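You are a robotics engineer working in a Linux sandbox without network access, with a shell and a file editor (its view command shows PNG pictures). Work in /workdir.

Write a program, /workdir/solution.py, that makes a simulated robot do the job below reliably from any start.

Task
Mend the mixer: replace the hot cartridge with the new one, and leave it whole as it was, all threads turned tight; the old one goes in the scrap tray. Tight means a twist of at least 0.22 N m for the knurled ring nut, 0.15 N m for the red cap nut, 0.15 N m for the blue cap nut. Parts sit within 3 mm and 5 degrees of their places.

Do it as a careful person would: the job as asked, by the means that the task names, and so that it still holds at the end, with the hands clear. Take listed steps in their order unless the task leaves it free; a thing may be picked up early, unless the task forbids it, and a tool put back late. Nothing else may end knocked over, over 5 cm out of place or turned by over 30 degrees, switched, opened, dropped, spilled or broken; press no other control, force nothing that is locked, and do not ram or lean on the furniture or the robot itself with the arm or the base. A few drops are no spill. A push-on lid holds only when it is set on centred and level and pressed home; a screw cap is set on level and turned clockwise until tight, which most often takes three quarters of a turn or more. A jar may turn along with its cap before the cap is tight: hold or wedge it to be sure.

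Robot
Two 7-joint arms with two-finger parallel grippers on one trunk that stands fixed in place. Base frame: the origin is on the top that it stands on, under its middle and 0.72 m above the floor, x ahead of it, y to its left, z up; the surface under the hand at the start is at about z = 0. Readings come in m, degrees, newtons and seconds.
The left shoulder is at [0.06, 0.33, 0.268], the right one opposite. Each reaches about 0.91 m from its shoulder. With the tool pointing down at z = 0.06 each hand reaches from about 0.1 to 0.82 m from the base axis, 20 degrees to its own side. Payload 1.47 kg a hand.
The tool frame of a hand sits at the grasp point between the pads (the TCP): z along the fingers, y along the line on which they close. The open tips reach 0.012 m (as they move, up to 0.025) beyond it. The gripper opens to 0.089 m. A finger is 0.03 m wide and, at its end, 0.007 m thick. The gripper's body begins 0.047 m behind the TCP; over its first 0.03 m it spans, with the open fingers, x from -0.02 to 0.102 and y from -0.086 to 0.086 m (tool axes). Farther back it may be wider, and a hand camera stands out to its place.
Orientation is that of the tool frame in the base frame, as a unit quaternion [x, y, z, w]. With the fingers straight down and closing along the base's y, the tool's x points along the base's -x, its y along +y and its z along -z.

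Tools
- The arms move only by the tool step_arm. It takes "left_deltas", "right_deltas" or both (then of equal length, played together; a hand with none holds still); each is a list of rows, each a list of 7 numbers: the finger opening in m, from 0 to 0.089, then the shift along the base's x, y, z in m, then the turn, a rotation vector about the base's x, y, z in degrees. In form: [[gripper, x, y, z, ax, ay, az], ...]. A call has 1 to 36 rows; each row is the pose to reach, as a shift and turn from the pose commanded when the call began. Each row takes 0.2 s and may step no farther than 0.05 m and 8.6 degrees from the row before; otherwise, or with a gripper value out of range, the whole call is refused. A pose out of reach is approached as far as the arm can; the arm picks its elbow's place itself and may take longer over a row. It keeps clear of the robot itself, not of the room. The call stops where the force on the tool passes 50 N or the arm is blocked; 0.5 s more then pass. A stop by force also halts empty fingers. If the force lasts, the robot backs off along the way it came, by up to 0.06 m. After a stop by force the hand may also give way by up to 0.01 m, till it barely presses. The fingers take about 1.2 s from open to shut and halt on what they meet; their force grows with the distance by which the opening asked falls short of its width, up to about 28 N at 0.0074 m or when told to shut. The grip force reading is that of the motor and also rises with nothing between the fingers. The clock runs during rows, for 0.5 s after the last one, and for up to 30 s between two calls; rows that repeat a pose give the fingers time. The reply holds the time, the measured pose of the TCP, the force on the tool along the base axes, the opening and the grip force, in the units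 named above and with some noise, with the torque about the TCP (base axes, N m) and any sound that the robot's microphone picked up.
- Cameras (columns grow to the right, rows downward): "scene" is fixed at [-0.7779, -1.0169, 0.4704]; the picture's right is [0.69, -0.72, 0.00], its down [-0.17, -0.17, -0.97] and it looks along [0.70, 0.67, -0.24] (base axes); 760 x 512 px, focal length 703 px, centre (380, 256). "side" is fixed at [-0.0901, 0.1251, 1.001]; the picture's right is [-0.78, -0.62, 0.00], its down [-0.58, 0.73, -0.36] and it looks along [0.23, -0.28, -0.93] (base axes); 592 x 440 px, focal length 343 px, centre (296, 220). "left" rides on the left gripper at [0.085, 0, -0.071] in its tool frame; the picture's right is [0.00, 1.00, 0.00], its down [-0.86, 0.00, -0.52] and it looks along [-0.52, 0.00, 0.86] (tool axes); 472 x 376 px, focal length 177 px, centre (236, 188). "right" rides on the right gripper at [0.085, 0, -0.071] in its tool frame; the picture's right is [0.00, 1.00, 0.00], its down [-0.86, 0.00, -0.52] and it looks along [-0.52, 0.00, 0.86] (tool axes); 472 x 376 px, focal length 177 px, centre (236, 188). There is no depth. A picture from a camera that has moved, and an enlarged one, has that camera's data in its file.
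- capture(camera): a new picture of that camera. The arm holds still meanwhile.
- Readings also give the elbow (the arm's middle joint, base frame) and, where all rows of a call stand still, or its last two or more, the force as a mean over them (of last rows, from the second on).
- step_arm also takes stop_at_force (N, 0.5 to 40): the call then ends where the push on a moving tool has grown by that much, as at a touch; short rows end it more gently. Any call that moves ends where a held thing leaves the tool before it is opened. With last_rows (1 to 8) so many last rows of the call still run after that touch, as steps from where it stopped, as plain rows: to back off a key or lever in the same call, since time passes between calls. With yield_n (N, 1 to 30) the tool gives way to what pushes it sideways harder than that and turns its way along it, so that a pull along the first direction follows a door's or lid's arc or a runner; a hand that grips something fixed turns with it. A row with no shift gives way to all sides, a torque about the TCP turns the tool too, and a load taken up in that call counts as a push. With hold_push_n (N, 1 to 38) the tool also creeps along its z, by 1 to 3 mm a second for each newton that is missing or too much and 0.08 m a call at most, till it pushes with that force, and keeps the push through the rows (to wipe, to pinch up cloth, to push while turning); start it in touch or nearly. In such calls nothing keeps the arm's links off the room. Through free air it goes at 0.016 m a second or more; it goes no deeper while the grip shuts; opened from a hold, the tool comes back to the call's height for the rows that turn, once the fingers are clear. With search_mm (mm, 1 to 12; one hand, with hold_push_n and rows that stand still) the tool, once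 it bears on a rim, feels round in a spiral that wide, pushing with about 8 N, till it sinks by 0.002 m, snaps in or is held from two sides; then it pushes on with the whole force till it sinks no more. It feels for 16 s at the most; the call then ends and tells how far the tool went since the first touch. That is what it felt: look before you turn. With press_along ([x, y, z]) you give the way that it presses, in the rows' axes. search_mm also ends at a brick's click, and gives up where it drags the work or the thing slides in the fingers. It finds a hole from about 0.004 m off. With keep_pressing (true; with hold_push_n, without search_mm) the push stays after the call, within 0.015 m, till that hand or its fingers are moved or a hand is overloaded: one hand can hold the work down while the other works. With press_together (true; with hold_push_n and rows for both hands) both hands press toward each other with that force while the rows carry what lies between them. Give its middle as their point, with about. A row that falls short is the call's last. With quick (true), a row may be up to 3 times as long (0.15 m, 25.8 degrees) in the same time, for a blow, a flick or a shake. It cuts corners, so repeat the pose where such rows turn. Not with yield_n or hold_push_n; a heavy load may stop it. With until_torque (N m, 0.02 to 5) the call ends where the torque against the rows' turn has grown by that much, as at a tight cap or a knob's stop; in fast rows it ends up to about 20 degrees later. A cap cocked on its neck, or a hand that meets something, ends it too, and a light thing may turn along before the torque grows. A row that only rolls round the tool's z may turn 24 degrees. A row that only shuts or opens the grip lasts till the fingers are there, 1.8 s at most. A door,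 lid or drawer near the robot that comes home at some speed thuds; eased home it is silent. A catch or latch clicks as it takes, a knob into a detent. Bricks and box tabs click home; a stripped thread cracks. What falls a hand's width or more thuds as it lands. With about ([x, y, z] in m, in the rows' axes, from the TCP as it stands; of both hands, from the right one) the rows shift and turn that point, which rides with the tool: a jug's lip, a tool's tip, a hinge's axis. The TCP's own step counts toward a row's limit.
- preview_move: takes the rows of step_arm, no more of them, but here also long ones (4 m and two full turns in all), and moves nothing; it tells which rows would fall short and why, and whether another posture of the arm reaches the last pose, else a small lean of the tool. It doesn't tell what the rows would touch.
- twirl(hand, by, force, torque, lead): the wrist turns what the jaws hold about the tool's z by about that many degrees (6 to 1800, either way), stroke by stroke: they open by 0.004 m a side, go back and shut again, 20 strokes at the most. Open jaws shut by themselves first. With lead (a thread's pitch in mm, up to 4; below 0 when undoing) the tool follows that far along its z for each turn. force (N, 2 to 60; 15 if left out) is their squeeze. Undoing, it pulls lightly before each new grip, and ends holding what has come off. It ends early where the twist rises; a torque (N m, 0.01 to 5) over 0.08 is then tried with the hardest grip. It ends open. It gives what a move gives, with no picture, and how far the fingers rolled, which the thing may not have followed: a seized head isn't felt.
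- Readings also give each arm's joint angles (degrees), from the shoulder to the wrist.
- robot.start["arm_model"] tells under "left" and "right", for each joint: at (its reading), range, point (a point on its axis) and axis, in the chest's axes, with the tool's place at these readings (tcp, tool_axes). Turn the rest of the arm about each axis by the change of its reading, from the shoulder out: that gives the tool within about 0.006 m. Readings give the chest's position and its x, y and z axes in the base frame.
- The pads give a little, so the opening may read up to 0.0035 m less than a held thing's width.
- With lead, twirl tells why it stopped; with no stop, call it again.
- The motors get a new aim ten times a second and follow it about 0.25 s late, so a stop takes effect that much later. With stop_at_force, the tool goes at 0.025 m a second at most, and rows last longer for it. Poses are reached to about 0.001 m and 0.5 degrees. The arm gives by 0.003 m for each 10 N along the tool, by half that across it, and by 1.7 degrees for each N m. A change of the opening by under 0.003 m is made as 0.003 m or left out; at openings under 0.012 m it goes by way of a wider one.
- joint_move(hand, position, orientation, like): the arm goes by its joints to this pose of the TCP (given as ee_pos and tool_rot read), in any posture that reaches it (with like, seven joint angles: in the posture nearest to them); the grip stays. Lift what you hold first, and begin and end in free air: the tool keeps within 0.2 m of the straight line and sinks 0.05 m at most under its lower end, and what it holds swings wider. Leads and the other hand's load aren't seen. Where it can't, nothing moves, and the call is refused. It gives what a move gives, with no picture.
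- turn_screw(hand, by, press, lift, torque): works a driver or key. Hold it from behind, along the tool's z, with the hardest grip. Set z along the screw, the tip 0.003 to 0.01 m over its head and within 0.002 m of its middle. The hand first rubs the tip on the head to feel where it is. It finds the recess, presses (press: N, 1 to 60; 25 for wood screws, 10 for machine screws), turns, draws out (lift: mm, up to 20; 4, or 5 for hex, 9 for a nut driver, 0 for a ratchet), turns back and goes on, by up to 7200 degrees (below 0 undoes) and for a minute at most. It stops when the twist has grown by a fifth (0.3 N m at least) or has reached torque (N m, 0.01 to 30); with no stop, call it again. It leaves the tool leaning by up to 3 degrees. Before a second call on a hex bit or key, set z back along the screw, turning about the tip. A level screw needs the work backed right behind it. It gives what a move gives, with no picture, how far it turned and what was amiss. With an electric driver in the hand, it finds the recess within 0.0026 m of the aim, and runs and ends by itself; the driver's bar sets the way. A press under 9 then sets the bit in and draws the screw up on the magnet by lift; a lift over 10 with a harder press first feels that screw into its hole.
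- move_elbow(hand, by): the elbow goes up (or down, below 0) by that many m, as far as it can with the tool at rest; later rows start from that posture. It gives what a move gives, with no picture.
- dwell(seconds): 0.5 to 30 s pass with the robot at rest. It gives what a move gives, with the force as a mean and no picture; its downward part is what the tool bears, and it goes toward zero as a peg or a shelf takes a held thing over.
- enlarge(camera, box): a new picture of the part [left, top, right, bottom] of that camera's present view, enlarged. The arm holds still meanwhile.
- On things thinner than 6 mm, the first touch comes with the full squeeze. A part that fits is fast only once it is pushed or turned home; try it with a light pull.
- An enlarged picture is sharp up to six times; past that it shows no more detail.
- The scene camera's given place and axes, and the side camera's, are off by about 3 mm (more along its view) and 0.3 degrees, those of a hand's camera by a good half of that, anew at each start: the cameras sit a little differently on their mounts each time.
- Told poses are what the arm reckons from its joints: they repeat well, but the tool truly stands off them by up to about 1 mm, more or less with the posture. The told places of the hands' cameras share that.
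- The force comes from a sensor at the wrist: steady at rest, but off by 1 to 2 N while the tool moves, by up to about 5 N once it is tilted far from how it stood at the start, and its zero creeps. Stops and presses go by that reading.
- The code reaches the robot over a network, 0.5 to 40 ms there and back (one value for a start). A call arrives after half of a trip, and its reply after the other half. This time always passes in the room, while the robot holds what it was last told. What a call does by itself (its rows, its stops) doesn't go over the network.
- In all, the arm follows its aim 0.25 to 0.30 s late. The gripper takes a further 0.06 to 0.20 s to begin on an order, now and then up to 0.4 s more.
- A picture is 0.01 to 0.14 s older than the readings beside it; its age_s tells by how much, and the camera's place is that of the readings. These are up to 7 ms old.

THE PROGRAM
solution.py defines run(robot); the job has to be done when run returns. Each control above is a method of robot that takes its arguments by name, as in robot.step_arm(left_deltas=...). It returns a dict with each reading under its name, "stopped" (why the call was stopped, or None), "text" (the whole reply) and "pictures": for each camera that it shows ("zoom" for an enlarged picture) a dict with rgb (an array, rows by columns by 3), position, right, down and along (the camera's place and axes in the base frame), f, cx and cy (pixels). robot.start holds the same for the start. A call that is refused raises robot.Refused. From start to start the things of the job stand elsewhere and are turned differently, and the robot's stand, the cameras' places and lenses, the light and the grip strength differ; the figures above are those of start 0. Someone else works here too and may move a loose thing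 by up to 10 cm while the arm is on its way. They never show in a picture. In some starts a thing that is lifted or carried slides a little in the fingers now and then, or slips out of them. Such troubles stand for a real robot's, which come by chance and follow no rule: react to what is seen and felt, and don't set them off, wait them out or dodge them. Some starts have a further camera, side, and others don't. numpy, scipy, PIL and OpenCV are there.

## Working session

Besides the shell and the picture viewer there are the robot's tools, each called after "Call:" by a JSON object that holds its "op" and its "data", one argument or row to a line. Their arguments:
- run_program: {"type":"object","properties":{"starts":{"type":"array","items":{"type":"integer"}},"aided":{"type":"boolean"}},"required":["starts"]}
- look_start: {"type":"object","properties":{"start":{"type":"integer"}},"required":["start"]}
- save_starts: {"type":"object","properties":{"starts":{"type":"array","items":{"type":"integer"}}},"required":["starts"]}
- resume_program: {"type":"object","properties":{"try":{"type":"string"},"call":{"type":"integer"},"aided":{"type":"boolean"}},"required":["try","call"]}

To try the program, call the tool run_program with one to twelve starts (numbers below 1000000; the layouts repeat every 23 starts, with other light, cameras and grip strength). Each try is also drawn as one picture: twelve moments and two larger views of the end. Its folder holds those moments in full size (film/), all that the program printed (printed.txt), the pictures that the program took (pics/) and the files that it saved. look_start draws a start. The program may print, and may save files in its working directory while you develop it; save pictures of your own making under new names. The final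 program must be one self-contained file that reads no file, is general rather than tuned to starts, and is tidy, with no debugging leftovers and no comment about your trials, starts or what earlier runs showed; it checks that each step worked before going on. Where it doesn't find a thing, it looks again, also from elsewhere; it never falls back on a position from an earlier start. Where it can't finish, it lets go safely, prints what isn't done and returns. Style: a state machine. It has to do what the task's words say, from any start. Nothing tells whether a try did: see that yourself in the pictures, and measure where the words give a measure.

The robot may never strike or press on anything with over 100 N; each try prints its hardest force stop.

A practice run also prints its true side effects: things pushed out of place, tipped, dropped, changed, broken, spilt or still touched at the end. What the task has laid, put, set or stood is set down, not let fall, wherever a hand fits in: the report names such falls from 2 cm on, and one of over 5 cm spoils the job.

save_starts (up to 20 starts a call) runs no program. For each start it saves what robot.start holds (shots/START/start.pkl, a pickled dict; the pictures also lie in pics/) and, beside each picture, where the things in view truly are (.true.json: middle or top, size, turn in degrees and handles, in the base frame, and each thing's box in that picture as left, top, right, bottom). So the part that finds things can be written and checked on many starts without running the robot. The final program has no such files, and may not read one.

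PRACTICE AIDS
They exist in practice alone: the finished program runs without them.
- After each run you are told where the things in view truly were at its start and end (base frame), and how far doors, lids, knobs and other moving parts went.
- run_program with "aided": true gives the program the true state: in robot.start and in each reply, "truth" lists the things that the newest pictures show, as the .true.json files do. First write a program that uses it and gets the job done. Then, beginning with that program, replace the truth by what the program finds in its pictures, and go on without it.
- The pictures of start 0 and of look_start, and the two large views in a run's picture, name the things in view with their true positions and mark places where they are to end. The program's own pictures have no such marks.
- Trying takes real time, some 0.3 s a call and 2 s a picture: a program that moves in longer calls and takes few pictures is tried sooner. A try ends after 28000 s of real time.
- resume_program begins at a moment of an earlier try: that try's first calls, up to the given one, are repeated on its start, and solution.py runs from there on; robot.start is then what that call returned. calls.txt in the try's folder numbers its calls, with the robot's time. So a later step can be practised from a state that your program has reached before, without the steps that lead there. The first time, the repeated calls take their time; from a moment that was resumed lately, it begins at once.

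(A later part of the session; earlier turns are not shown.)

```bash
cd /workdir; cat > summ.py <<'E'
import json,glob,pickle,numpy as np
for i in range(40):
    s=pickle.load(open(f'shots/{i}/start.pkl','rb'))
    th={}
    for f in glob.glob(f'shots/{i}/pics/*.true.json'):
        for t in json.load(open(f))['things']:
            key=(t['name'],tuple(t.get('centre',t.get('top'))))
            th[key]=t
    print('==',i,list(s['pictures']),s['left_ee_pos'],s['right_ee_pos'],s['chest position'], 'f',[p['f'] for p in s['pictures'].values()])
    if i<24:
      for k in sorted(th):
        t=th[k]
        if t['name'] in('scrap',):continue
        print('   ',t['name'],k[1],t['size'],t['yaw'])
E
python3 summ.py
```

```text
== 0 ['scene', 'right', 'left', 'side'] [0.3179, -0.0433, 0.3761] [0.366, -0.4856, 0.3218] [-0.0002, 0.0001, 0.2681] f [703.4, 177.4, 177.4, 343.2]
    blue cap nut (0.065, -0.225, 0.106) [0.024, 0.024, 0.016] -90.0
    chrome shroud (0.065, -0.225, 0.062) [0.046, 0.046, 0.036] -90.0
    chrome shroud (0.065, -0.075, 0.062) [0.046, 0.046, 0.036] -90.0
    leaflet (0.388, -0.09, 0.133) [0.42, 0.193, 0.265] -96.0
    new cartridge (0.063, 0.123, 0.039) [0.02, 0.02, 0.078] 151.0
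    red cap nut (0.065, -0.075, 0.106) [0.024, 0.024, 0.016] -90.0
    scrap tray (0.235, -0.45, 0.015) [0.13, 0.1, 0.03] -90.0
    tap lever (0.043, -0.225, 0.089) [0.028, 0.072, 0.018] -90.0
    tap lever (0.043, -0.075, 0.089) [0.028, 0.072, 0.018] -90.0
== 1 ['scene', 'right', 'left', 'side'] [0.3899, -0.0326, 0.3346] [0.406, -0.4955, 0.2981] [-0.0, -0.0001, 0.2679] f [703.4, 177.4, 177.4, 604.4]
    blue cap nut (0.065, -0.225, 0.106) [0.024, 0.024, 0.016] -90.0
    chrome shroud (0.065, -0.225, 0.062) [0.046, 0.046, 0.036] -90.0
    chrome shroud (0.065, -0.075, 0.062) [0.046, 0.046, 0.036] -90.0
    leaflet (0.414, -0.081, 0.133) [0.42, 0.193, 0.265] -73.0
    new cartridge (0.082, -0.02, 0.047) [0.02, 0.02, 0.078] 99.0
    red cap nut (0.065, -0.075, 0.106) [0.024, 0.024, 0.016] -90.0
    scrap tray (0.235, -0.45, 0.015) [0.13, 0.1, 0.03] -90.0
    tap lever (0.043, -0.225, 0.089) [0.028, 0.072, 0.018] -90.0
    tap lever (0.043, -0.075, 0.089) [0.028, 0.072, 0.018] -90.0
== 2 ['scene', 'right', 'left', 'side'] [0.3149, 0.4793, 0.316] [0.3185, 0.028, 0.3866] [0.0, -0.0001, 0.268] f [558.7, 177.4, 177.4, 558.1]
    blue cap nut (0.065, 0.075, 0.106) [0.024, 0.024, 0.016] -90.0
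    chrome shroud (0.065, 0.075, 0.062) [0.046, 0.046, 0.036] -90.0
    chrome shroud (0.065, 0.225, 0.062) [0.046, 0.046, 0.036] -90.0
    leaflet (0.38, 0.167, 0.133) [0.42, 0.193, 0.265] -88.0
    new cartridge (0.223, 0.264, 0.039) [0.02, 0.02, 0.078] -115.0
    red cap nut (0.065, 0.225, 0.106) [0.024, 0.024, 0.016] -90.0
    scrap tray (0.235, -0.15, 0.015) [0.13, 0.1, 0.03] -90.0
    tap lever (0.043, 0.075, 0.089) [0.028, 0.072, 0.018] -90.0
    tap lever (0.043, 0.225, 0.089) [0.028, 0.072, 0.018] -90.0
== 3 ['scene', 'right', 'left', 'side'] [0.4065, 0.4637, 0.3666] [0.3899, 0.0291, 0.3377] [-0.0001, 0.0001, 0.268] f [703.4, 177.4, 177.4, 517.1]
    blue cap nut (0.065, 0.075, 0.106) [0.024, 0.024, 0.016] -90.0
    chrome shroud (0.065, 0.075, 0.062) [0.046, 0.046, 0.036] -90.0
    chrome shroud (0.065, 0.225, 0.062) [0.046, 0.046, 0.036] -90.0
    leaflet (0.391, 0.244, 0.133) [0.42, 0.193, 0.265] -92.0
    new cartridge (0.245, 0.274, 0.039) [0.02, 0.02, 0.078] 83.0
    red cap nut (0.065, 0.225, 0.106) [0.024, 0.024, 0.016] -90.0
    scrap tray (0.235, -0.15, 0.015) [0.13, 0.1, 0.03] -90.0
    tap lever (0.043, 0.075, 0.089) [0.028, 0.072, 0.018] -90.0
    tap lever (0.043, 0.225, 0.089) [0.028, 0.072, 0.018] -90.0
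== 4 ['scene', 'right', 'left', 'side'] [0.3855, 0.4716, 0.2888] [0.4618, 0.0238, 0.3508] [-0.0001, -0.0, 0.268] f [571.1, 177.4, 177.4, 416.3]
    blue cap nut (0.065, 0.075, 0.106) [0.024, 0.024, 0.016] -90.0
    chrome shroud (0.065, 0.075, 0.062) [0.046, 0.046, 0.036] -90.0
    chrome shroud (0.065, 0.225, 0.062) [0.046, 0.046, 0.036] -90.0
    leaflet (0.424, 0.103, 0.133) [0.42, 0.193, 0.265] -91.0
    new cartridge (0.382, 0.404, 0.039) [0.02, 0.02, 0.078] -113.0
    red cap nut (0.065, 0.225, 0.106) [0.024, 0.024, 0.016] -90.0
    scrap tray (0.235, -0.15, 0.015) [0.13, 0.1, 0.03] -90.0
    tap lever (0.043, 0.075, 0.089) [0.028, 0.072, 0.018] -90.0
    tap lever (0.043, 0.225, 0.089) [0.028, 0.072, 0.018] -90.0
== 5 ['scene', 'right', 'left', 'side'] [0.384, -0.0757, 0.3208] [0.4302, -0.4749, 0.2875] [-0.0, 0.0002, 0.2681] f [703.4, 177.4, 177.4, 604.4]
    blue cap nut (0.065, -0.225, 0.106) [0.024, 0.024, 0.016] -90.0
    chrome shroud (0.065, -0.225, 0.062) [0.046, 0.046, 0.036] -90.0
    chrome shroud (0.065, -0.075, 0.062) [0.046, 0.046, 0.036] -90.0
    leaflet (0.372, -0.143, 0.133) [0.42, 0.193, 0.265] -88.0
    new cartridge (0.127, 0.038, 0.039) [0.02, 0.02, 0.078] -157.0
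    red cap nut (0.065, -0.075, 0.106) [0.024, 0.024, 0.016] -90.0
    scrap tray (0.235, -0.45, 0.015) [0.13, 0.1, 0.03] -90.0
    tap lever (0.043, -0.225, 0.089) [0.028, 0.072, 0.018] -90.0
    tap lever (0.043, -0.075, 0.089) [0.028, 0.072, 0.018] -90.0
== 6 ['scene', 'right', 'left', 'side'] [0.3556, 0.3916, 0.3275] [0.3877, 0.0572, 0.315] [0.0001, 0.0001, 0.2679] f [567.6, 177.4, 177.4, 574.0]
    blue cap nut (0.065, 0.075, 0.106) [0.024, 0.024, 0.016] -90.0
    chrome shroud (0.065, 0.075, 0.062) [0.046, 0.046, 0.036] -90.0
    chrome shroud (0.065, 0.225, 0.062) [0.046, 0.046, 0.036] -90.0
    leaflet (0.386, 0.257, 0.133) [0.42, 0.193, 0.265] -102.0
    new cartridge (0.119, 0.111, 0.047) [0.02, 0.02, 0.078] 164.0
    red cap nut (0.065, 0.225, 0.106) [0.024, 0.024, 0.016] -90.0
    scrap tray (0.235, -0.15, 0.015) [0.13, 0.1, 0.03] -90.0
    tap lever (0.043, 0.075, 0.089) [0.028, 0.072, 0.018] -90.0
    tap lever (0.043, 0.225, 0.089) [0.028, 0.072, 0.018] -90.0
== 7 ['scene', 'right', 'left', 'side'] [0.3422, 0.4144, 0.3512] [0.3187, 0.0345, 0.378] [0.0001, 0.0, 0.2681] f [592.8, 177.4, 177.4, 604.4]
    blue cap nut (0.065, 0.075, 0.106) [0.024, 0.024, 0.016] -90.0
    chrome shroud (0.065, 0.075, 0.062) [0.046, 0.046, 0.036] -90.0
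    chrome shroud (0.065, 0.225, 0.062) [0.046, 0.046, 0.036] -90.0
    leaflet (0.409, 0.19, 0.133) [0.42, 0.193, 0.265] -94.0
    new cartridge (0.315, 0.448, 0.039) [0.02, 0.02, 0.078] -102.0
    red cap nut (0.065, 0.225, 0.106) [0.024, 0.024, 0.016] -90.0
    scrap tray (0.235, -0.15, 0.015) [0.13, 0.1, 0.03] -90.0
    tap lever (0.043, 0.075, 0.089) [0.028, 0.072, 0.018] -90.0
    tap lever (0.043, 0.225, 0.089) [0.028, 0.072, 0.018] -90.0
== 8 ['scene', 'right', 'left', 'side'] [0.3907, 0.508, 0.3073] [0.3897, 0.0332, 0.3076] [-0.0001, 0.0, 0.2678] f [567.2, 177.4, 177.4, 546.3]
    blue cap nut (0.065, 0.075, 0.106) [0.024, 0.024, 0.016] -90.0
    chrome shroud (0.065, 0.075, 0.062) [0.046, 0.046, 0.036] -90.0
    chrome shroud (0.065, 0.225, 0.062) [0.046, 0.046, 0.036] -90.0
    leaflet (0.407, 0.272, 0.133) [0.42, 0.193, 0.265] -93.0
    new cartridge (0.268, 0.102, 0.039) [0.02, 0.02, 0.078] 133.0
    red cap nut (0.065, 0.225, 0.106) [0.024, 0.024, 0.016] -90.0
    scrap tray (0.235, -0.15, 0.015) [0.13, 0.1, 0.03] -90.0
    tap lever (0.043, 0.075, 0.089) [0.028, 0.072, 0.018] -90.0
    tap lever (0.043, 0.225, 0.089) [0.028, 0.072, 0.018] -90.0
== 9 ['scene', 'right', 'left', 'side'] [0.3672, 0.525, 0.3077] [0.387, 0.0599, 0.3202] [-0.0, 0.0, 0.2679] f [644.4, 177.4, 177.4, 453.8]
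    blue cap nut (0.065, 0.075, 0.106) [0.024, 0.024, 0.016] -90.0
    chrome shroud (0.065, 0.075, 0.062) [0.046, 0.046, 0.036] -90.0
    chrome shroud (0.065, 0.225, 0.062) [0.046, 0.046, 0.036] -90.0
    leaflet (0.411, 0.045, 0.133) [0.42, 0.193, 0.265] -90.0
    new cartridge (0.178, 0.217, 0.01) [0.02, 0.02, 0.078] -10.0
    red cap nut (0.065, 0.225, 0.106) [0.024, 0.024, 0.016] -90.0
    scrap tray (0.235, -0.15, 0.015) [0.13, 0.1, 0.03] -90.0
    tap lever (0.043, 0.075, 0.089) [0.028, 0.072, 0.018] -90.0
    tap lever (0.043, 0.225, 0.089) [0.028, 0.072, 0.018] -90.0
== 10 ['scene', 'right', 'left', 'side'] [0.1861, 0.7103, 0.3452] [0.434, -0.33, 0.3567] [-0.0001, -0.0, 0.268] f [703.4, 177.4, 177.4, 604.4]
    blue cap nut (0.065, 0.075, 0.106) [0.024, 0.024, 0.016] -90.0
    chrome shroud (0.065, 0.075, 0.062) [0.046, 0.046, 0.036] -90.0
    chrome shroud (0.065, 0.225, 0.062) [0.046, 0.046, 0.036] -90.0
    new cartridge (0.197, 0.255, 0.039) [0.02, 0.02, 0.078] -117.0
    red cap nut (0.065, 0.225, 0.106) [0.024, 0.024, 0.016] -90.0
    scrap tray (0.235, -0.15, 0.015) [0.13, 0.1, 0.03] -90.0
    tap lever (0.043, 0.075, 0.089) [0.028, 0.072, 0.018] -90.0
    tap lever (0.043, 0.225, 0.089) [0.028, 0.072, 0.018] -90.0
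== 11 ['scene', 'right', 'left', 'side'] [0.376, 0.519, 0.3179] [0.4628, 0.0031, 0.3028] [0.0, -0.0002, 0.2679] f [595.6, 177.4, 177.4, 502.2]
    blue cap nut (0.065, 0.075, 0.106) [0.024, 0.024, 0.016] -90.0
    chrome shroud (0.065, 0.075, 0.062) [0.046, 0.046, 0.036] -90.0
    chrome shroud (0.065, 0.225, 0.062) [0.046, 0.046, 0.036] -90.0
    leaflet (0.414, 0.142, 0.133) [0.42, 0.193, 0.265] -88.0
    new cartridge (0.24, 0.289, 0.039) [0.02, 0.02, 0.078] 108.0
    red cap nut (0.065, 0.225, 0.106) [0.024, 0.024, 0.016] -90.0
    scrap tray (0.235, -0.15, 0.015) [0.13, 0.1, 0.03] -90.0
    tap lever (0.043, 0.075, 0.089) [0.028, 0.072, 0.018] -90.0
    tap lever (0.043, 0.225, 0.089) [0.028, 0.072, 0.018] -90.0
== 12 ['scene', 'right', 'left', 'side'] [0.3546, 0.534, 0.3598] [0.3176, 0.0449, 0.3923] [-0.0, 0.0001, 0.268] f [632.4, 177.4, 177.4, 604.4]
    blue cap nut (0.065, 0.075, 0.106) [0.024, 0.024, 0.016] -90.0
    chrome shroud (0.065, 0.075, 0.062) [0.046, 0.046, 0.036] -90.0
    chrome shroud (0.065, 0.225, 0.062) [0.046, 0.046, 0.036] -90.0
    leaflet (0.378, 0.242, 0.133) [0.42, 0.193, 0.265] -104.0
    new cartridge (0.197, 0.272, 0.039) [0.02, 0.02, 0.078] 80.0
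    red cap nut (0.065, 0.225, 0.106) [0.024, 0.024, 0.016] -90.0
    scrap tray (0.235, -0.15, 0.015) [0.13, 0.1, 0.03] -90.0
    tap lever (0.043, 0.075, 0.089) [0.028, 0.072, 0.018] -90.0
    tap lever (0.043, 0.225, 0.089) [0.028, 0.072, 0.018] -90.0
== 13 ['scene', 'right', 'left', 'side'] [0.4008, 0.4995, 0.2849] [0.39, 0.0372, 0.3025] [0.0, 0.0, 0.268] f [623.0, 177.4, 177.4, 604.4]
    blue cap nut (0.065, 0.075, 0.106) [0.024, 0.024, 0.016] -90.0
    chrome shroud (0.065, 0.075, 0.062) [0.046, 0.046, 0.036] -90.0
    chrome shroud (0.065, 0.225, 0.062) [0.046, 0.046, 0.036] -90.0
    leaflet (0.42, 0.212, 0.133) [0.42, 0.193, 0.265] -93.0
    new cartridge (0.204, 0.319, 0.039) [0.02, 0.02, 0.078] 93.0
    red cap nut (0.065, 0.225, 0.106) [0.024, 0.024, 0.016] -90.0
    scrap tray (0.235, -0.15, 0.015) [0.13, 0.1, 0.03] -90.0
    tap lever (0.043, 0.075, 0.089) [0.028, 0.072, 0.018] -90.0
    tap lever (0.043, 0.225, 0.089) [0.028, 0.072, 0.018] -90.0
== 14 ['scene', 'right', 'left', 'side'] [0.4279, 0.474, 0.3449] [0.3158, 0.0515, 0.3747] [-0.0, -0.0, 0.2679] f [703.4, 177.4, 177.4, 492.2]
    blue cap nut (0.065, 0.075, 0.106) [0.024, 0.024, 0.016] -90.0
    chrome shroud (0.065, 0.075, 0.062) [0.046, 0.046, 0.036] -90.0
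    chrome shroud (0.065, 0.225, 0.062) [0.046, 0.046, 0.036] -90.0
    leaflet (0.412, 0.115, 0.133) [0.42, 0.193, 0.265] -88.0
    new cartridge (0.113, 0.124, 0.047) [0.02, 0.02, 0.078] 97.0
    red cap nut (0.065, 0.225, 0.106) [0.024, 0.024, 0.016] -90.0
    scrap tray (0.235, -0.15, 0.015) [0.13, 0.1, 0.03] -90.0
    tap lever (0.043, 0.075, 0.089) [0.028, 0.072, 0.018] -90.0
    tap lever (0.043, 0.225, 0.089) [0.028, 0.072, 0.018] -90.0
== 15 ['scene', 'right', 'left', 'side'] [0.4619, -0.0306, 0.3228] [0.3876, -0.5103, 0.2949] [0.0001, -0.0001, 0.2681] f [496.1, 177.4, 177.4, 604.4]
    blue cap nut (0.065, -0.225, 0.106) [0.024, 0.024, 0.016] -90.0
    chrome shroud (0.065, -0.225, 0.062) [0.046, 0.046, 0.036] -90.0
    chrome shroud (0.065, -0.075, 0.062) [0.046, 0.046, 0.036] -90.0
    leaflet (0.422, -0.043, 0.133) [0.42, 0.193, 0.265] -73.0
    new cartridge (0.168, 0.09, 0.039) [0.02, 0.02, 0.078] 26.0
    red cap nut (0.065, -0.075, 0.106) [0.024, 0.024, 0.016] -90.0
    scrap tray (0.235, -0.45, 0.015) [0.13, 0.1, 0.03] -90.0
    tap lever (0.043, -0.225, 0.089) [0.028, 0.072, 0.018] -90.0
    tap lever (0.043, -0.075, 0.089) [0.028, 0.072, 0.018] -90.0
== 16 ['scene', 'right', 'left', 'side'] [0.3725, 0.4207, 0.3006] [0.4624, 0.0281, 0.3055] [-0.0002, -0.0001, 0.2681] f [588.0, 177.4, 177.4, 395.7]
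    blue cap nut (0.065, 0.075, 0.106) [0.024, 0.024, 0.016] -90.0
    chrome shroud (0.065, 0.075, 0.062) [0.046, 0.046, 0.036] -90.0
    chrome shroud (0.065, 0.225, 0.062) [0.046, 0.046, 0.036] -90.0
    leaflet (0.433, 0.159, 0.133) [0.42, 0.193, 0.265] -77.0
    new cartridge (0.256, 0.426, 0.045) [0.02, 0.02, 0.078] -5.0
    red cap nut (0.065, 0.225, 0.106) [0.024, 0.024, 0.016] -90.0
    scrap tray (0.235, -0.15, 0.015) [0.13, 0.1, 0.03] -90.0
    tap lever (0.043, 0.075, 0.089) [0.028, 0.072, 0.018] -90.0
    tap lever (0.043, 0.225, 0.089) [0.028, 0.072, 0.018] -90.0
== 17 ['scene', 'right', 'left', 'side'] [0.3444, 0.3561, 0.3447] [0.3888, 0.0481, 0.3055] [-0.0, 0.0001, 0.268] f [579.6, 177.4, 177.4, 555.1]
    blue cap nut (0.065, 0.075, 0.106) [0.024, 0.024, 0.016] -90.0
    chrome shroud (0.065, 0.075, 0.062) [0.046, 0.046, 0.036] -90.0
    chrome shroud (0.065, 0.225, 0.062) [0.046, 0.046, 0.036] -90.0
    leaflet (0.417, 0.169, 0.133) [0.42, 0.193, 0.265] -74.0
    new cartridge (0.225, 0.336, 0.039) [0.02, 0.02, 0.078] -101.0
    red cap nut (0.065, 0.225, 0.106) [0.024, 0.024, 0.016] -90.0
    scrap tray (0.235, -0.15, 0.015) [0.13, 0.1, 0.03] -90.0
    tap lever (0.043, 0.075, 0.089) [0.028, 0.072, 0.018] -90.0
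    tap lever (0.043, 0.225, 0.089) [0.028, 0.072, 0.018] -90.0
== 18 ['scene', 'right', 'left', 'side'] [0.4372, 0.4716, 0.3451] [0.3838, 0.0776, 0.3345] [-0.0002, 0.0, 0.268] f [627.9, 177.4, 177.4, 604.4]
    blue cap nut (0.065, 0.075, 0.106) [0.024, 0.024, 0.016] -90.0
    chrome shroud (0.065, 0.075, 0.062) [0.046, 0.046, 0.036] -90.0
    chrome shroud (0.065, 0.225, 0.062) [0.046, 0.046, 0.036] -90.0
    leaflet (0.389, 0.265, 0.133) [0.42, 0.193, 0.265] -103.0
    new cartridge (0.172, 0.378, 0.01) [0.02, 0.02, 0.078] -88.0
    red cap nut (0.065, 0.225, 0.106) [0.024, 0.024, 0.016] -90.0
    scrap tray (0.235, -0.15, 0.015) [0.13, 0.1, 0.03] -90.0
    tap lever (0.043, 0.075, 0.089) [0.028, 0.072, 0.018] -90.0
    tap lever (0.043, 0.225, 0.089) [0.028, 0.072, 0.018] -90.0
== 19 ['scene', 'right', 'left', 'side'] [0.3961, 0.5118, 0.3335] [0.3185, 0.0386, 0.3819] [-0.0001, -0.0, 0.2679] f [352.3, 177.4, 177.4, 463.1]
    blue cap nut (0.065, 0.075, 0.106) [0.024, 0.024, 0.016] -90.0
    chrome shroud (0.065, 0.075, 0.062) [0.046, 0.046, 0.036] -90.0
    chrome shroud (0.065, 0.225, 0.062) [0.046, 0.046, 0.036] -90.0
    leaflet (0.418, 0.263, 0.133) [0.42, 0.193, 0.265] -105.0
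    new cartridge (0.174, 0.416, 0.01) [0.02, 0.02, 0.078] 90.0
    red cap nut (0.065, 0.225, 0.106) [0.024, 0.024, 0.016] -90.0
    scrap tray (0.235, -0.15, 0.015) [0.13, 0.1, 0.03] -90.0
    tap lever (0.043, 0.075, 0.089) [0.028, 0.072, 0.018] -90.0
    tap lever (0.043, 0.225, 0.089) [0.028, 0.072, 0.018] -90.0
== 20 ['scene', 'right', 'left', 'side'] [0.364, 0.4148, 0.3307] [0.4623, 0.0135, 0.3122] [0.0, 0.0001, 0.2679] f [598.3, 177.4, 177.4, 457.3]
    blue cap nut (0.065, 0.075, 0.106) [0.024, 0.024, 0.016] -90.0
    chrome shroud (0.065, 0.075, 0.062) [0.046, 0.046, 0.036] -90.0
    chrome shroud (0.065, 0.225, 0.062) [0.046, 0.046, 0.036] -90.0
    leaflet (0.431, 0.098, 0.133) [0.42, 0.193, 0.265] -87.0
    new cartridge (0.199, 0.209, 0.039) [0.02, 0.02, 0.078] -132.0
    red cap nut (0.065, 0.225, 0.106) [0.024, 0.024, 0.016] -90.0
    scrap tray (0.235, -0.15, 0.015) [0.13, 0.1, 0.03] -90.0
    tap lever (0.043, 0.075, 0.089) [0.028, 0.072, 0.018] -90.0
    tap lever (0.043, 0.225, 0.089) [0.028, 0.072, 0.018] -90.0
== 21 ['scene', 'right', 'left', 'side'] [0.3984, 0.4443, 0.3719] [0.462, 0.0236, 0.3367] [-0.0, 0.0001, 0.268] f [620.6, 177.4, 177.4, 458.6]
    blue cap nut (0.065, 0.075, 0.106) [0.024, 0.024, 0.016] -90.0
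    chrome shroud (0.065, 0.075, 0.062) [0.046, 0.046, 0.036] -90.0
    chrome shroud (0.065, 0.225, 0.062) [0.046, 0.046, 0.036] -90.0
    leaflet (0.426, 0.243, 0.133) [0.42, 0.193, 0.265] -78.0
    new cartridge (0.193, 0.212, 0.039) [0.02, 0.02, 0.078] -78.0
    red cap nut (0.065, 0.225, 0.106) [0.024, 0.024, 0.016] -90.0
    scrap tray (0.235, -0.15, 0.015) [0.13, 0.1, 0.03] -90.0
    tap lever (0.043, 0.075, 0.089) [0.028, 0.072, 0.018] -90.0
    tap lever (0.043, 0.225, 0.089) [0.028, 0.072, 0.018] -90.0
== 22 ['scene', 'right', 'left', 'side'] [0.4346, 0.4709, 0.2909] [0.3913, 0.0162, 0.3725] [-0.0002, 0.0001, 0.2679] f [587.8, 177.4, 177.4, 510.4]
    blue cap nut (0.065, 0.075, 0.106) [0.024, 0.024, 0.016] -90.0
    chrome shroud (0.065, 0.075, 0.062) [0.046, 0.046, 0.036] -90.0
    chrome shroud (0.065, 0.225, 0.062) [0.046, 0.046, 0.036] -90.0
    leaflet (0.404, 0.179, 0.133) [0.42, 0.193, 0.265] -93.0
    new cartridge (0.228, 0.204, 0.039) [0.02, 0.02, 0.078] 170.0
    red cap nut (0.065, 0.225, 0.106) [0.024, 0.024, 0.016] -90.0
    scrap tray (0.235, -0.15, 0.015) [0.13, 0.1, 0.03] -90.0
    tap lever (0.043, 0.075, 0.089) [0.028, 0.072, 0.018] -90.0
    tap lever (0.043, 0.225, 0.089) [0.028, 0.072, 0.018] -90.0
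== 23 ['scene', 'right', 'left', 'side'] [0.3193, -0.0269, 0.3932] [0.3511, -0.4989, 0.3615] [0.0001, -0.0, 0.2681] f [441.3, 177.4, 177.4, 604.4]
    blue cap nut (0.065, -0.225, 0.106) [0.024, 0.024, 0.016] -90.0
    chrome shroud (0.065, -0.225, 0.062) [0.046, 0.046, 0.036] -90.0
    chrome shroud (0.065, -0.075, 0.062) [0.046, 0.046, 0.036] -90.0
    leaflet (0.388, -0.09, 0.133) [0.42, 0.193, 0.265] -96.0
    new cartridge (0.063, 0.123, 0.039) [0.02, 0.02, 0.078] 151.0
    red cap nut (0.065, -0.075, 0.106) [0.024, 0.024, 0.016] -90.0
    scrap tray (0.235, -0.45, 0.015) [0.13, 0.1, 0.03] -90.0
    tap lever (0.043, -0.225, 0.089) [0.028, 0.072, 0.018] -90.0
    tap lever (0.043, -0.075, 0.089) [0.028, 0.072, 0.018] -90.0
== 24 ['scene', 'right', 'left', 'side'] [0.3887, -0.0469, 0.2922] [0.3554, -0.4427, 0.3731] [-0.0001, -0.0, 0.2679] f [635.2, 177.4, 177.4, 517.7]
== 25 ['scene', 'right', 'left', 'side'] [0.3509, 0.5364, 0.3443] [0.3194, 0.0255, 0.3794] [-0.0001, 0.0, 0.2681] f [703.4, 177.4, 177.4, 532.9]
== 26 ['scene', 'right', 'left', 'side'] [0.38, 0.4944, 0.2884] [0.3851, 0.0745, 0.3034] [0.0002, 0.0001, 0.2681] f [600.7, 177.4, 177.4, 604.4]
== 27 ['scene', 'right', 'left', 'side'] [0.3804, 0.4019, 0.2898] [0.3866, 0.0608, 0.3105] [-0.0, -0.0, 0.2681] f [703.4, 177.4, 177.4, 556.4]
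== 28 ['scene', 'right', 'left', 'side'] [0.3898, -0.0372, 0.2859] [0.3805, -0.5155, 0.3122] [0.0, -0.0002, 0.2681] f [703.4, 177.4, 177.4, 586.6]
== 29 ['scene', 'right', 'left', 'side'] [0.4607, 0.4752, 0.3219] [0.3882, 0.0496, 0.3434] [0.0, -0.0, 0.268] f [637.1, 177.4, 177.4, 586.3]
== 30 ['scene', 'right', 'left', 'side'] [0.3851, 0.512, 0.2833] [0.3908, 0.0275, 0.3771] [-0.0001, 0.0002, 0.268] f [593.0, 177.4, 177.4, 455.6]
== 31 ['scene', 'right', 'left', 'side'] [0.3842, 0.5127, 0.3599] [0.3888, 0.0489, 0.337] [0.0001, 0.0, 0.2679] f [605.7, 177.4, 177.4, 475.8]
== 32 ['scene', 'right', 'left', 'side'] [0.3913, 0.5072, 0.3431] [0.3157, 0.0567, 0.3905] [0.0001, -0.0002, 0.2681] f [608.7, 177.4, 177.4, 469.6]
== 33 ['scene', 'right', 'left', 'side'] [0.42, 0.4838, 0.3177] [0.5496, -0.3302, 0.3177] [-0.0002, 0.0001, 0.268] f [703.4, 177.4, 177.4, 483.2]
== 34 ['scene', 'right', 'left', 'side'] [0.3553, 0.4765, 0.3828] [0.4626, 0.0125, 0.3356] [0.0002, 0.0, 0.2679] f [703.4, 177.4, 177.4, 467.8]
== 35 ['scene', 'right', 'left', 'side'] [0.3543, 0.5339, 0.371] [0.3914, 0.003, 0.3882] [0.0001, 0.0001, 0.2679] f [591.2, 177.4, 177.4, 604.4]
== 36 ['scene', 'right', 'left', 'side'] [0.298, 0.4436, 0.3933] [0.3912, 0.0299, 0.3106] [0.0001, -0.0, 0.2681] f [703.4, 177.4, 177.4, 604.4]
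== 37 ['scene', 'right', 'left', 'side'] [0.3574, 0.5317, 0.3801] [0.3911, 0.0217, 0.378] [0.0001, 0.0001, 0.2679] f [703.4, 177.4, 177.4, 604.4]
== 38 ['scene', 'right', 'left', 'side'] [0.3173, -0.0468, 0.3677] [0.3734, -0.5206, 0.3351] [-0.0001, 0.0001, 0.268] f [703.4, 177.4, 177.4, 534.6]
== 39 ['scene', 'right', 'left', 'side'] [0.3639, 0.3775, 0.3625] [0.4622, 0.026, 0.2885] [0.0001, -0.0, 0.2678] f [576.1, 177.4, 177.4, 379.7]
```

```bash
cd /workdir; mkdir -p v; cat > mont.py <<'E'
import sys,numpy as np
from PIL import Image,ImageDraw
def montage(items,out,cols,w,h):
    rows=(len(items)+cols-1)//cols
    M=Image.new('RGB',(cols*w,rows*h))
    for k,(im,l) in enumerate(items):
        if isinstance(im,str): im=Image.open(im).convert('RGB')
        elif isinstance(im,np.ndarray): im=Image.fromarray(im)
        s=min(w/im.width,h/im.height)
        im=im.resize((int(im.width*s),int(im.height*s)),Image.LANCZOS)
        ImageDraw.Draw(im).text((3,3),str(l),fill=(255,255,0))
        M.paste(im,((k%cols)*w,(k//cols)*h))
    M.save(out)
if __name__=='__main__':
    out,cols,w,h=sys.argv[1],int(sys.argv[2]),int(sys.argv[3]),int(sys.argv[4])
    montage([(f,f[-28:]) for f in sys.argv[5:]],out,cols,w,h)
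E
python3 - <<'E'
from mont import *
montage([(f'shots/{i}/pics/000_scene.png',i) for i in range(12)],'v/a.png',3,640,432)
montage([(f'shots/{i}/pics/000_side.png',i) for i in range(12)],'v/b.png',4,480,360)
E
```

```text
(no output)
```

View /workdir/v/a.png

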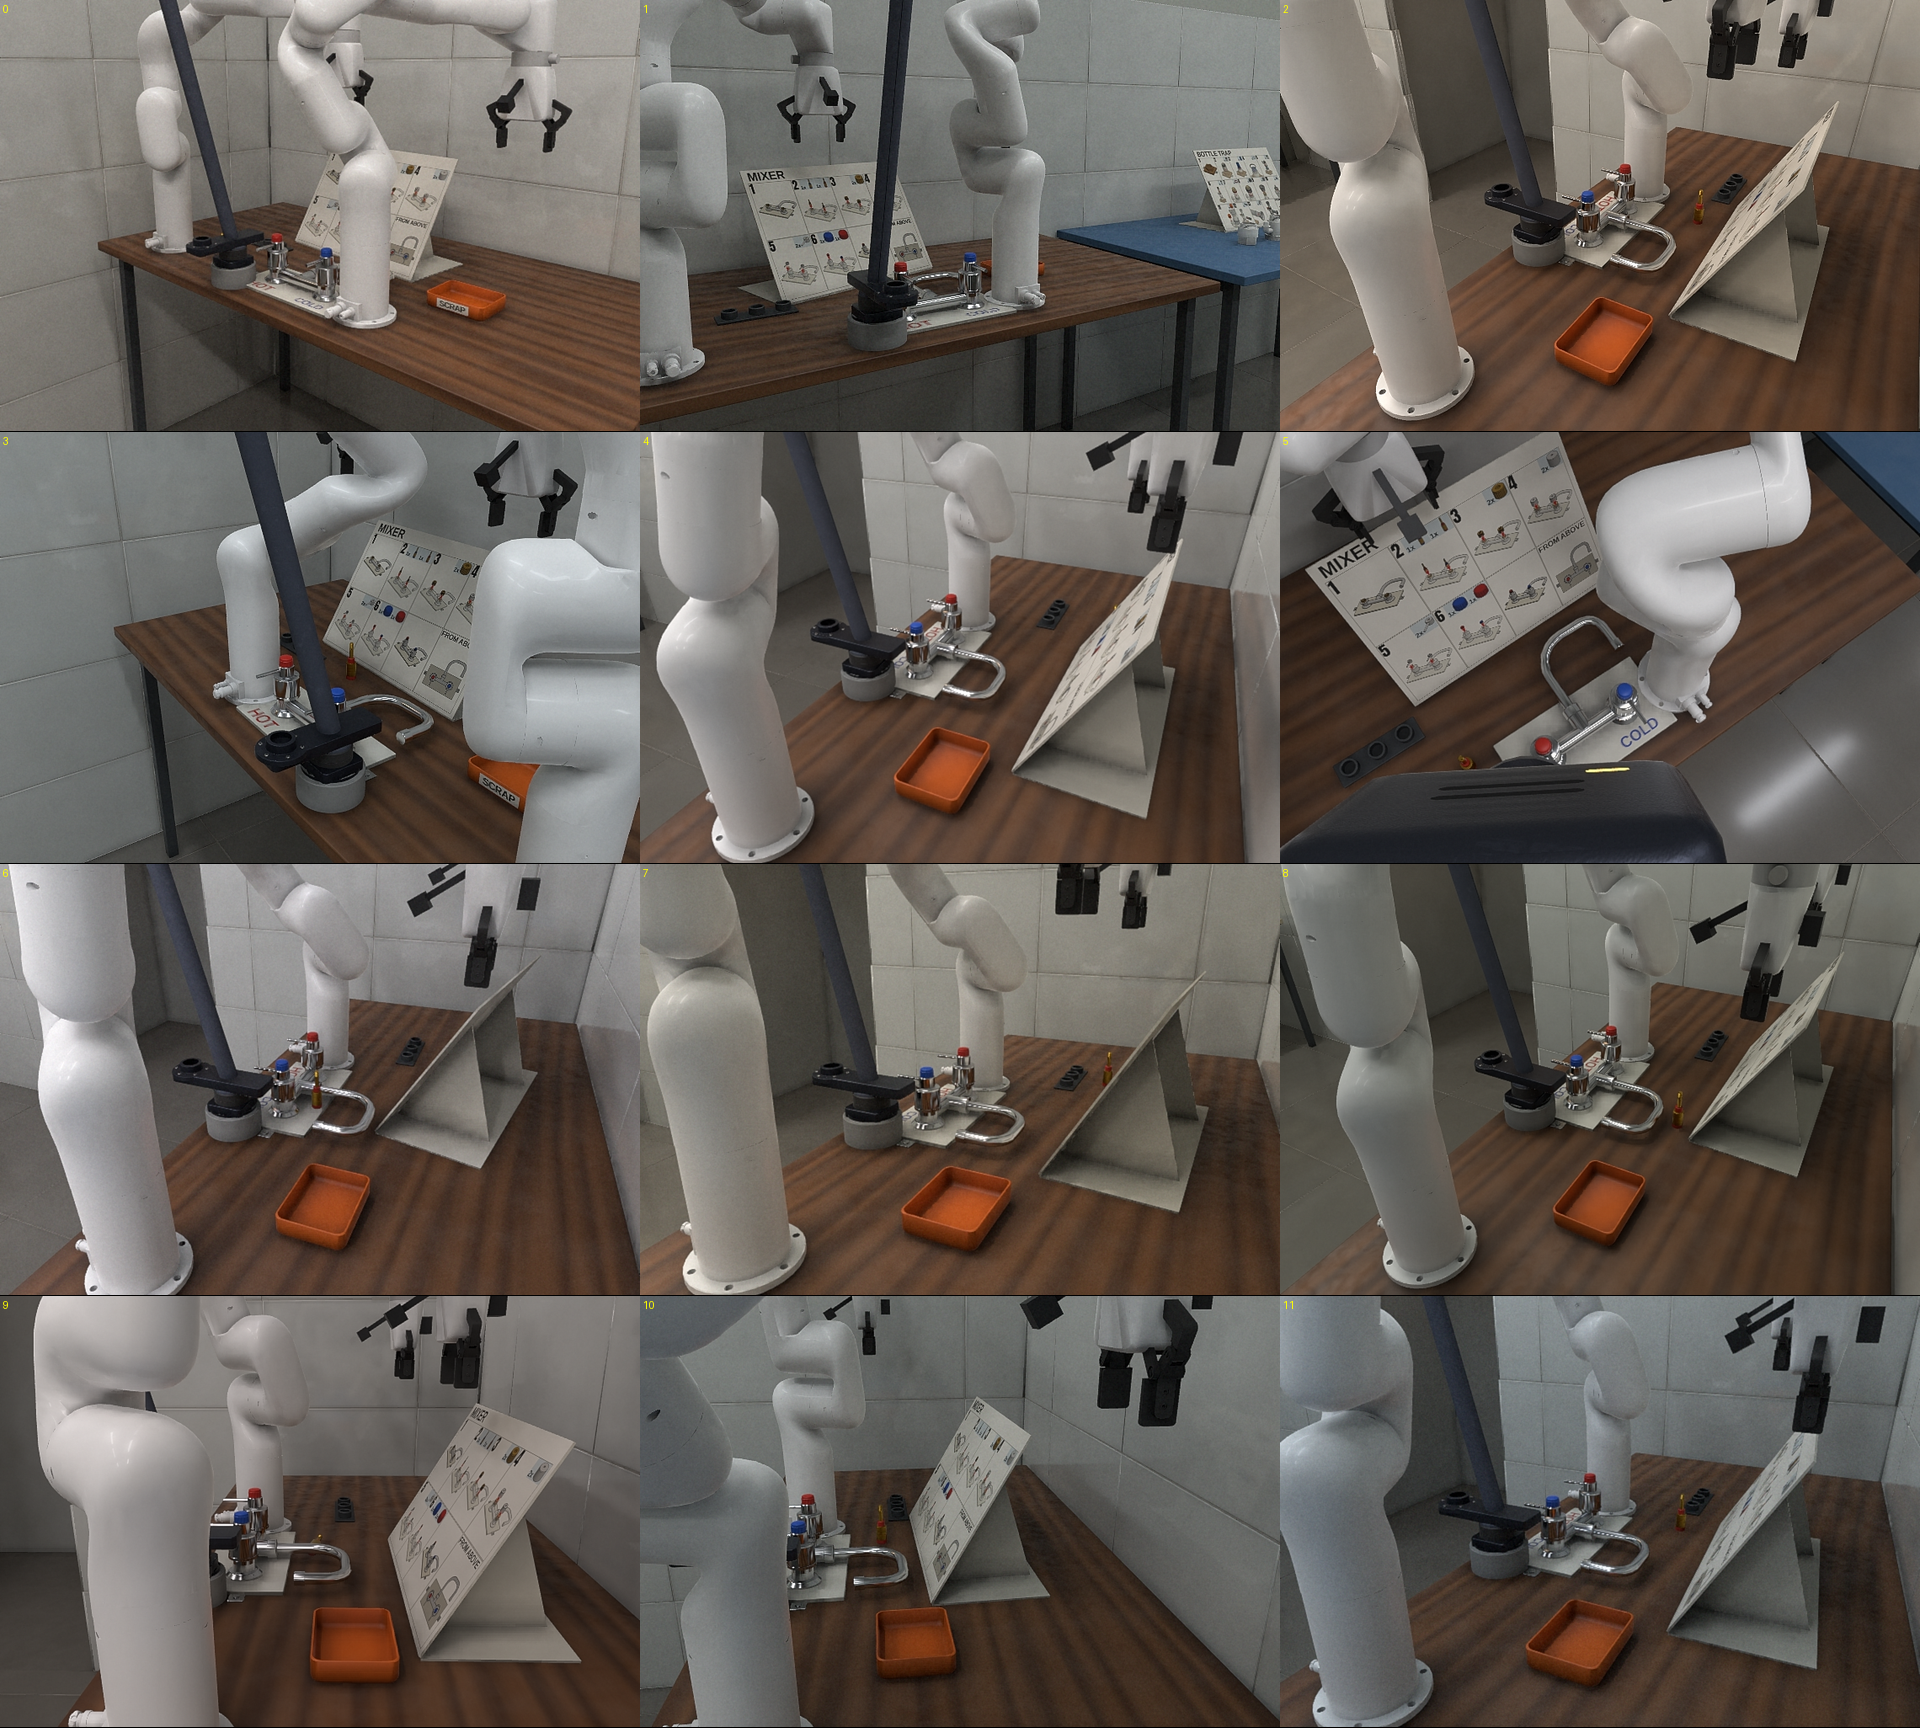

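View /workdir/v/b.png

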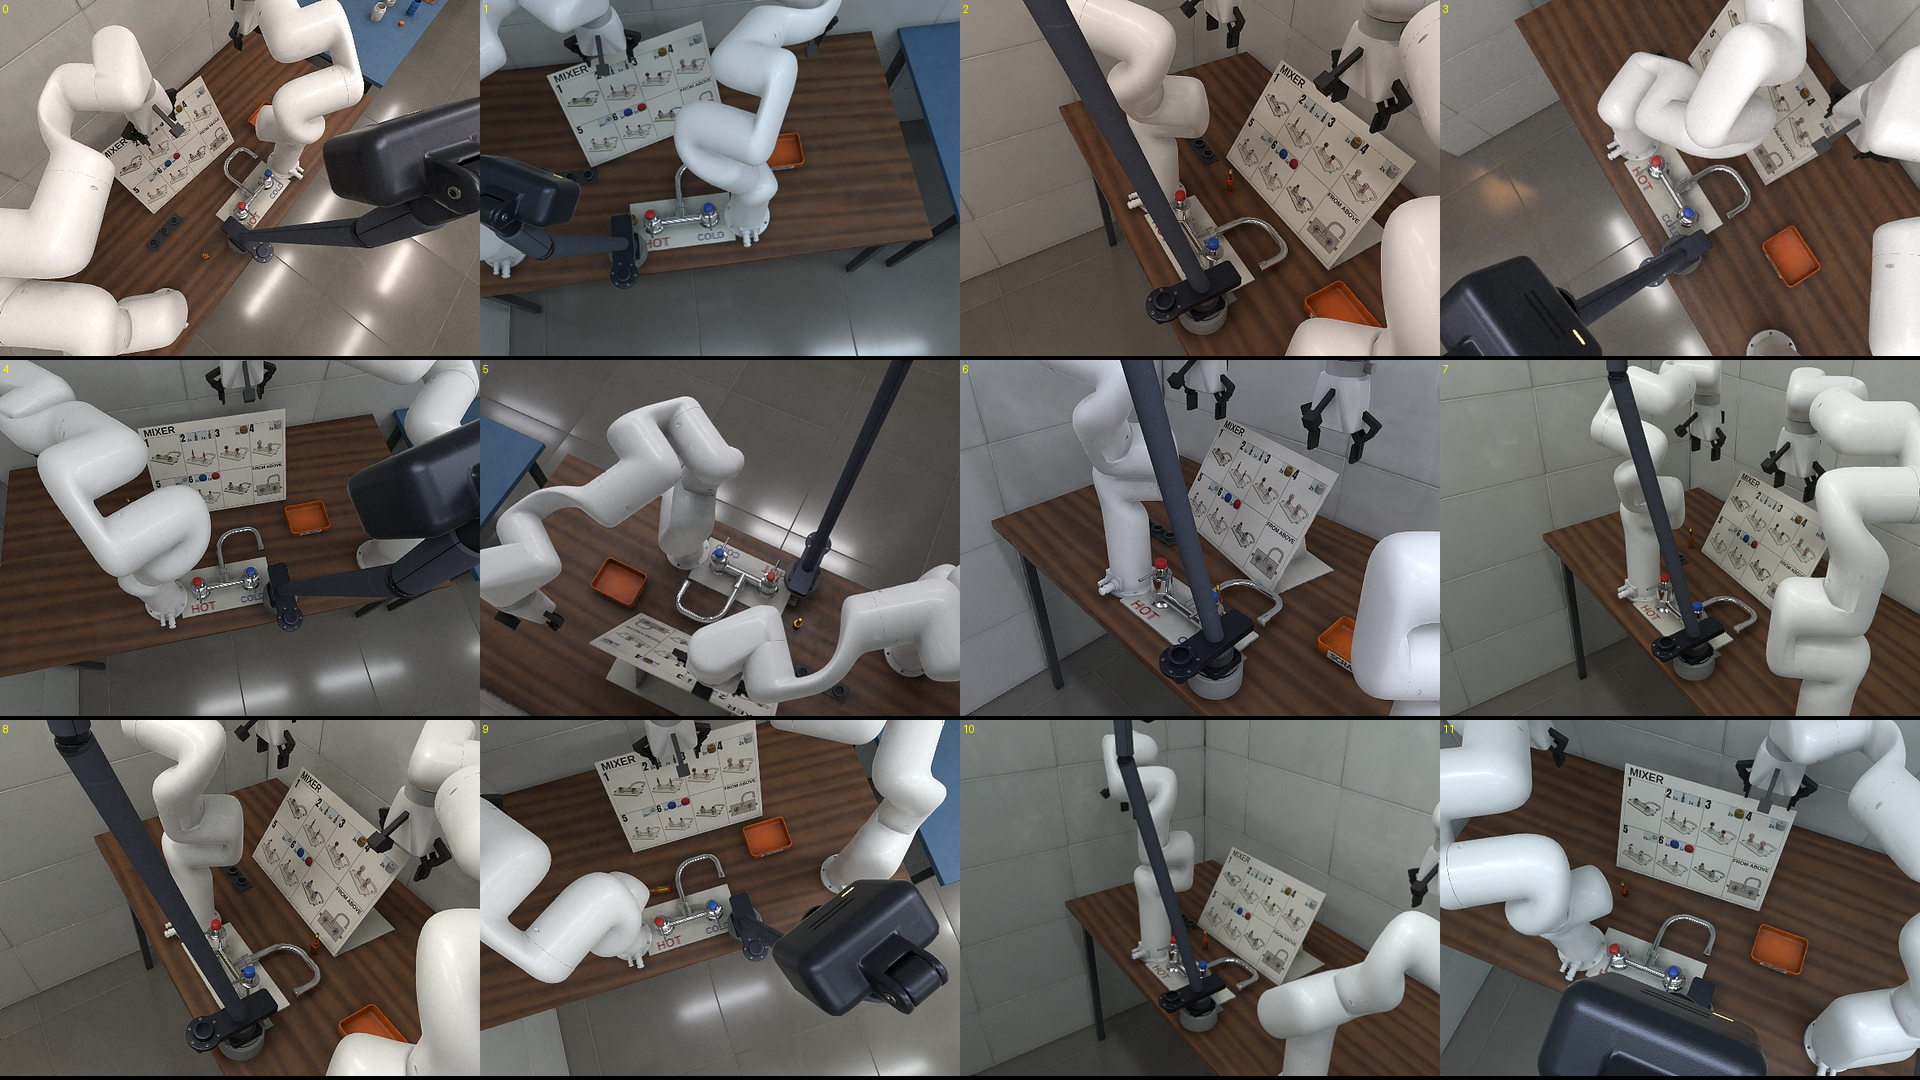

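```bash
cd /workdir; cat > solution.py <<'E'
import numpy as np
def proj(p,X):
    d=np.array(X)-p['position']
    return p['cx']+p['f']*d@p['right']/(d@p['along']), p['cy']+p['f']*d@p['down']/(d@p['along'])
def run(robot):
    print([a for a in dir(robot) if not a.startswith('_')])
    s=robot.start
    T={t['name']:t for t in s['truth']}
    print(s['truth'])
    for cam in ('scene','side'):
        p=s['pictures'][cam]
        H,W=p['rgb'].shape[:2]
        for n,r in (('leaflet',0.23),('red cap nut',0.07),('new cartridge',0.06)):
            c=np.array(T[n]['centre'])
            if n=='red cap nut': c[2]=0.06
            u,v=proj(p,c)
            k=r*p['f']/((c-p['position'])@p['along'])
            try:
                z=robot.enlarge(camera=cam,box=[max(0,int(u-k*1.3)),max(0,int(v-k)),min(W,int(u+k*1.3)),min(H,int(v+k))])
                print(cam,n,{a:(b if a!='rgb' else b.shape) for a,b in z['pictures']['zoom'].items()}, z['text'][:300])
            except robot.Refused as e: print(e)
E
```

```text
(no output)
```

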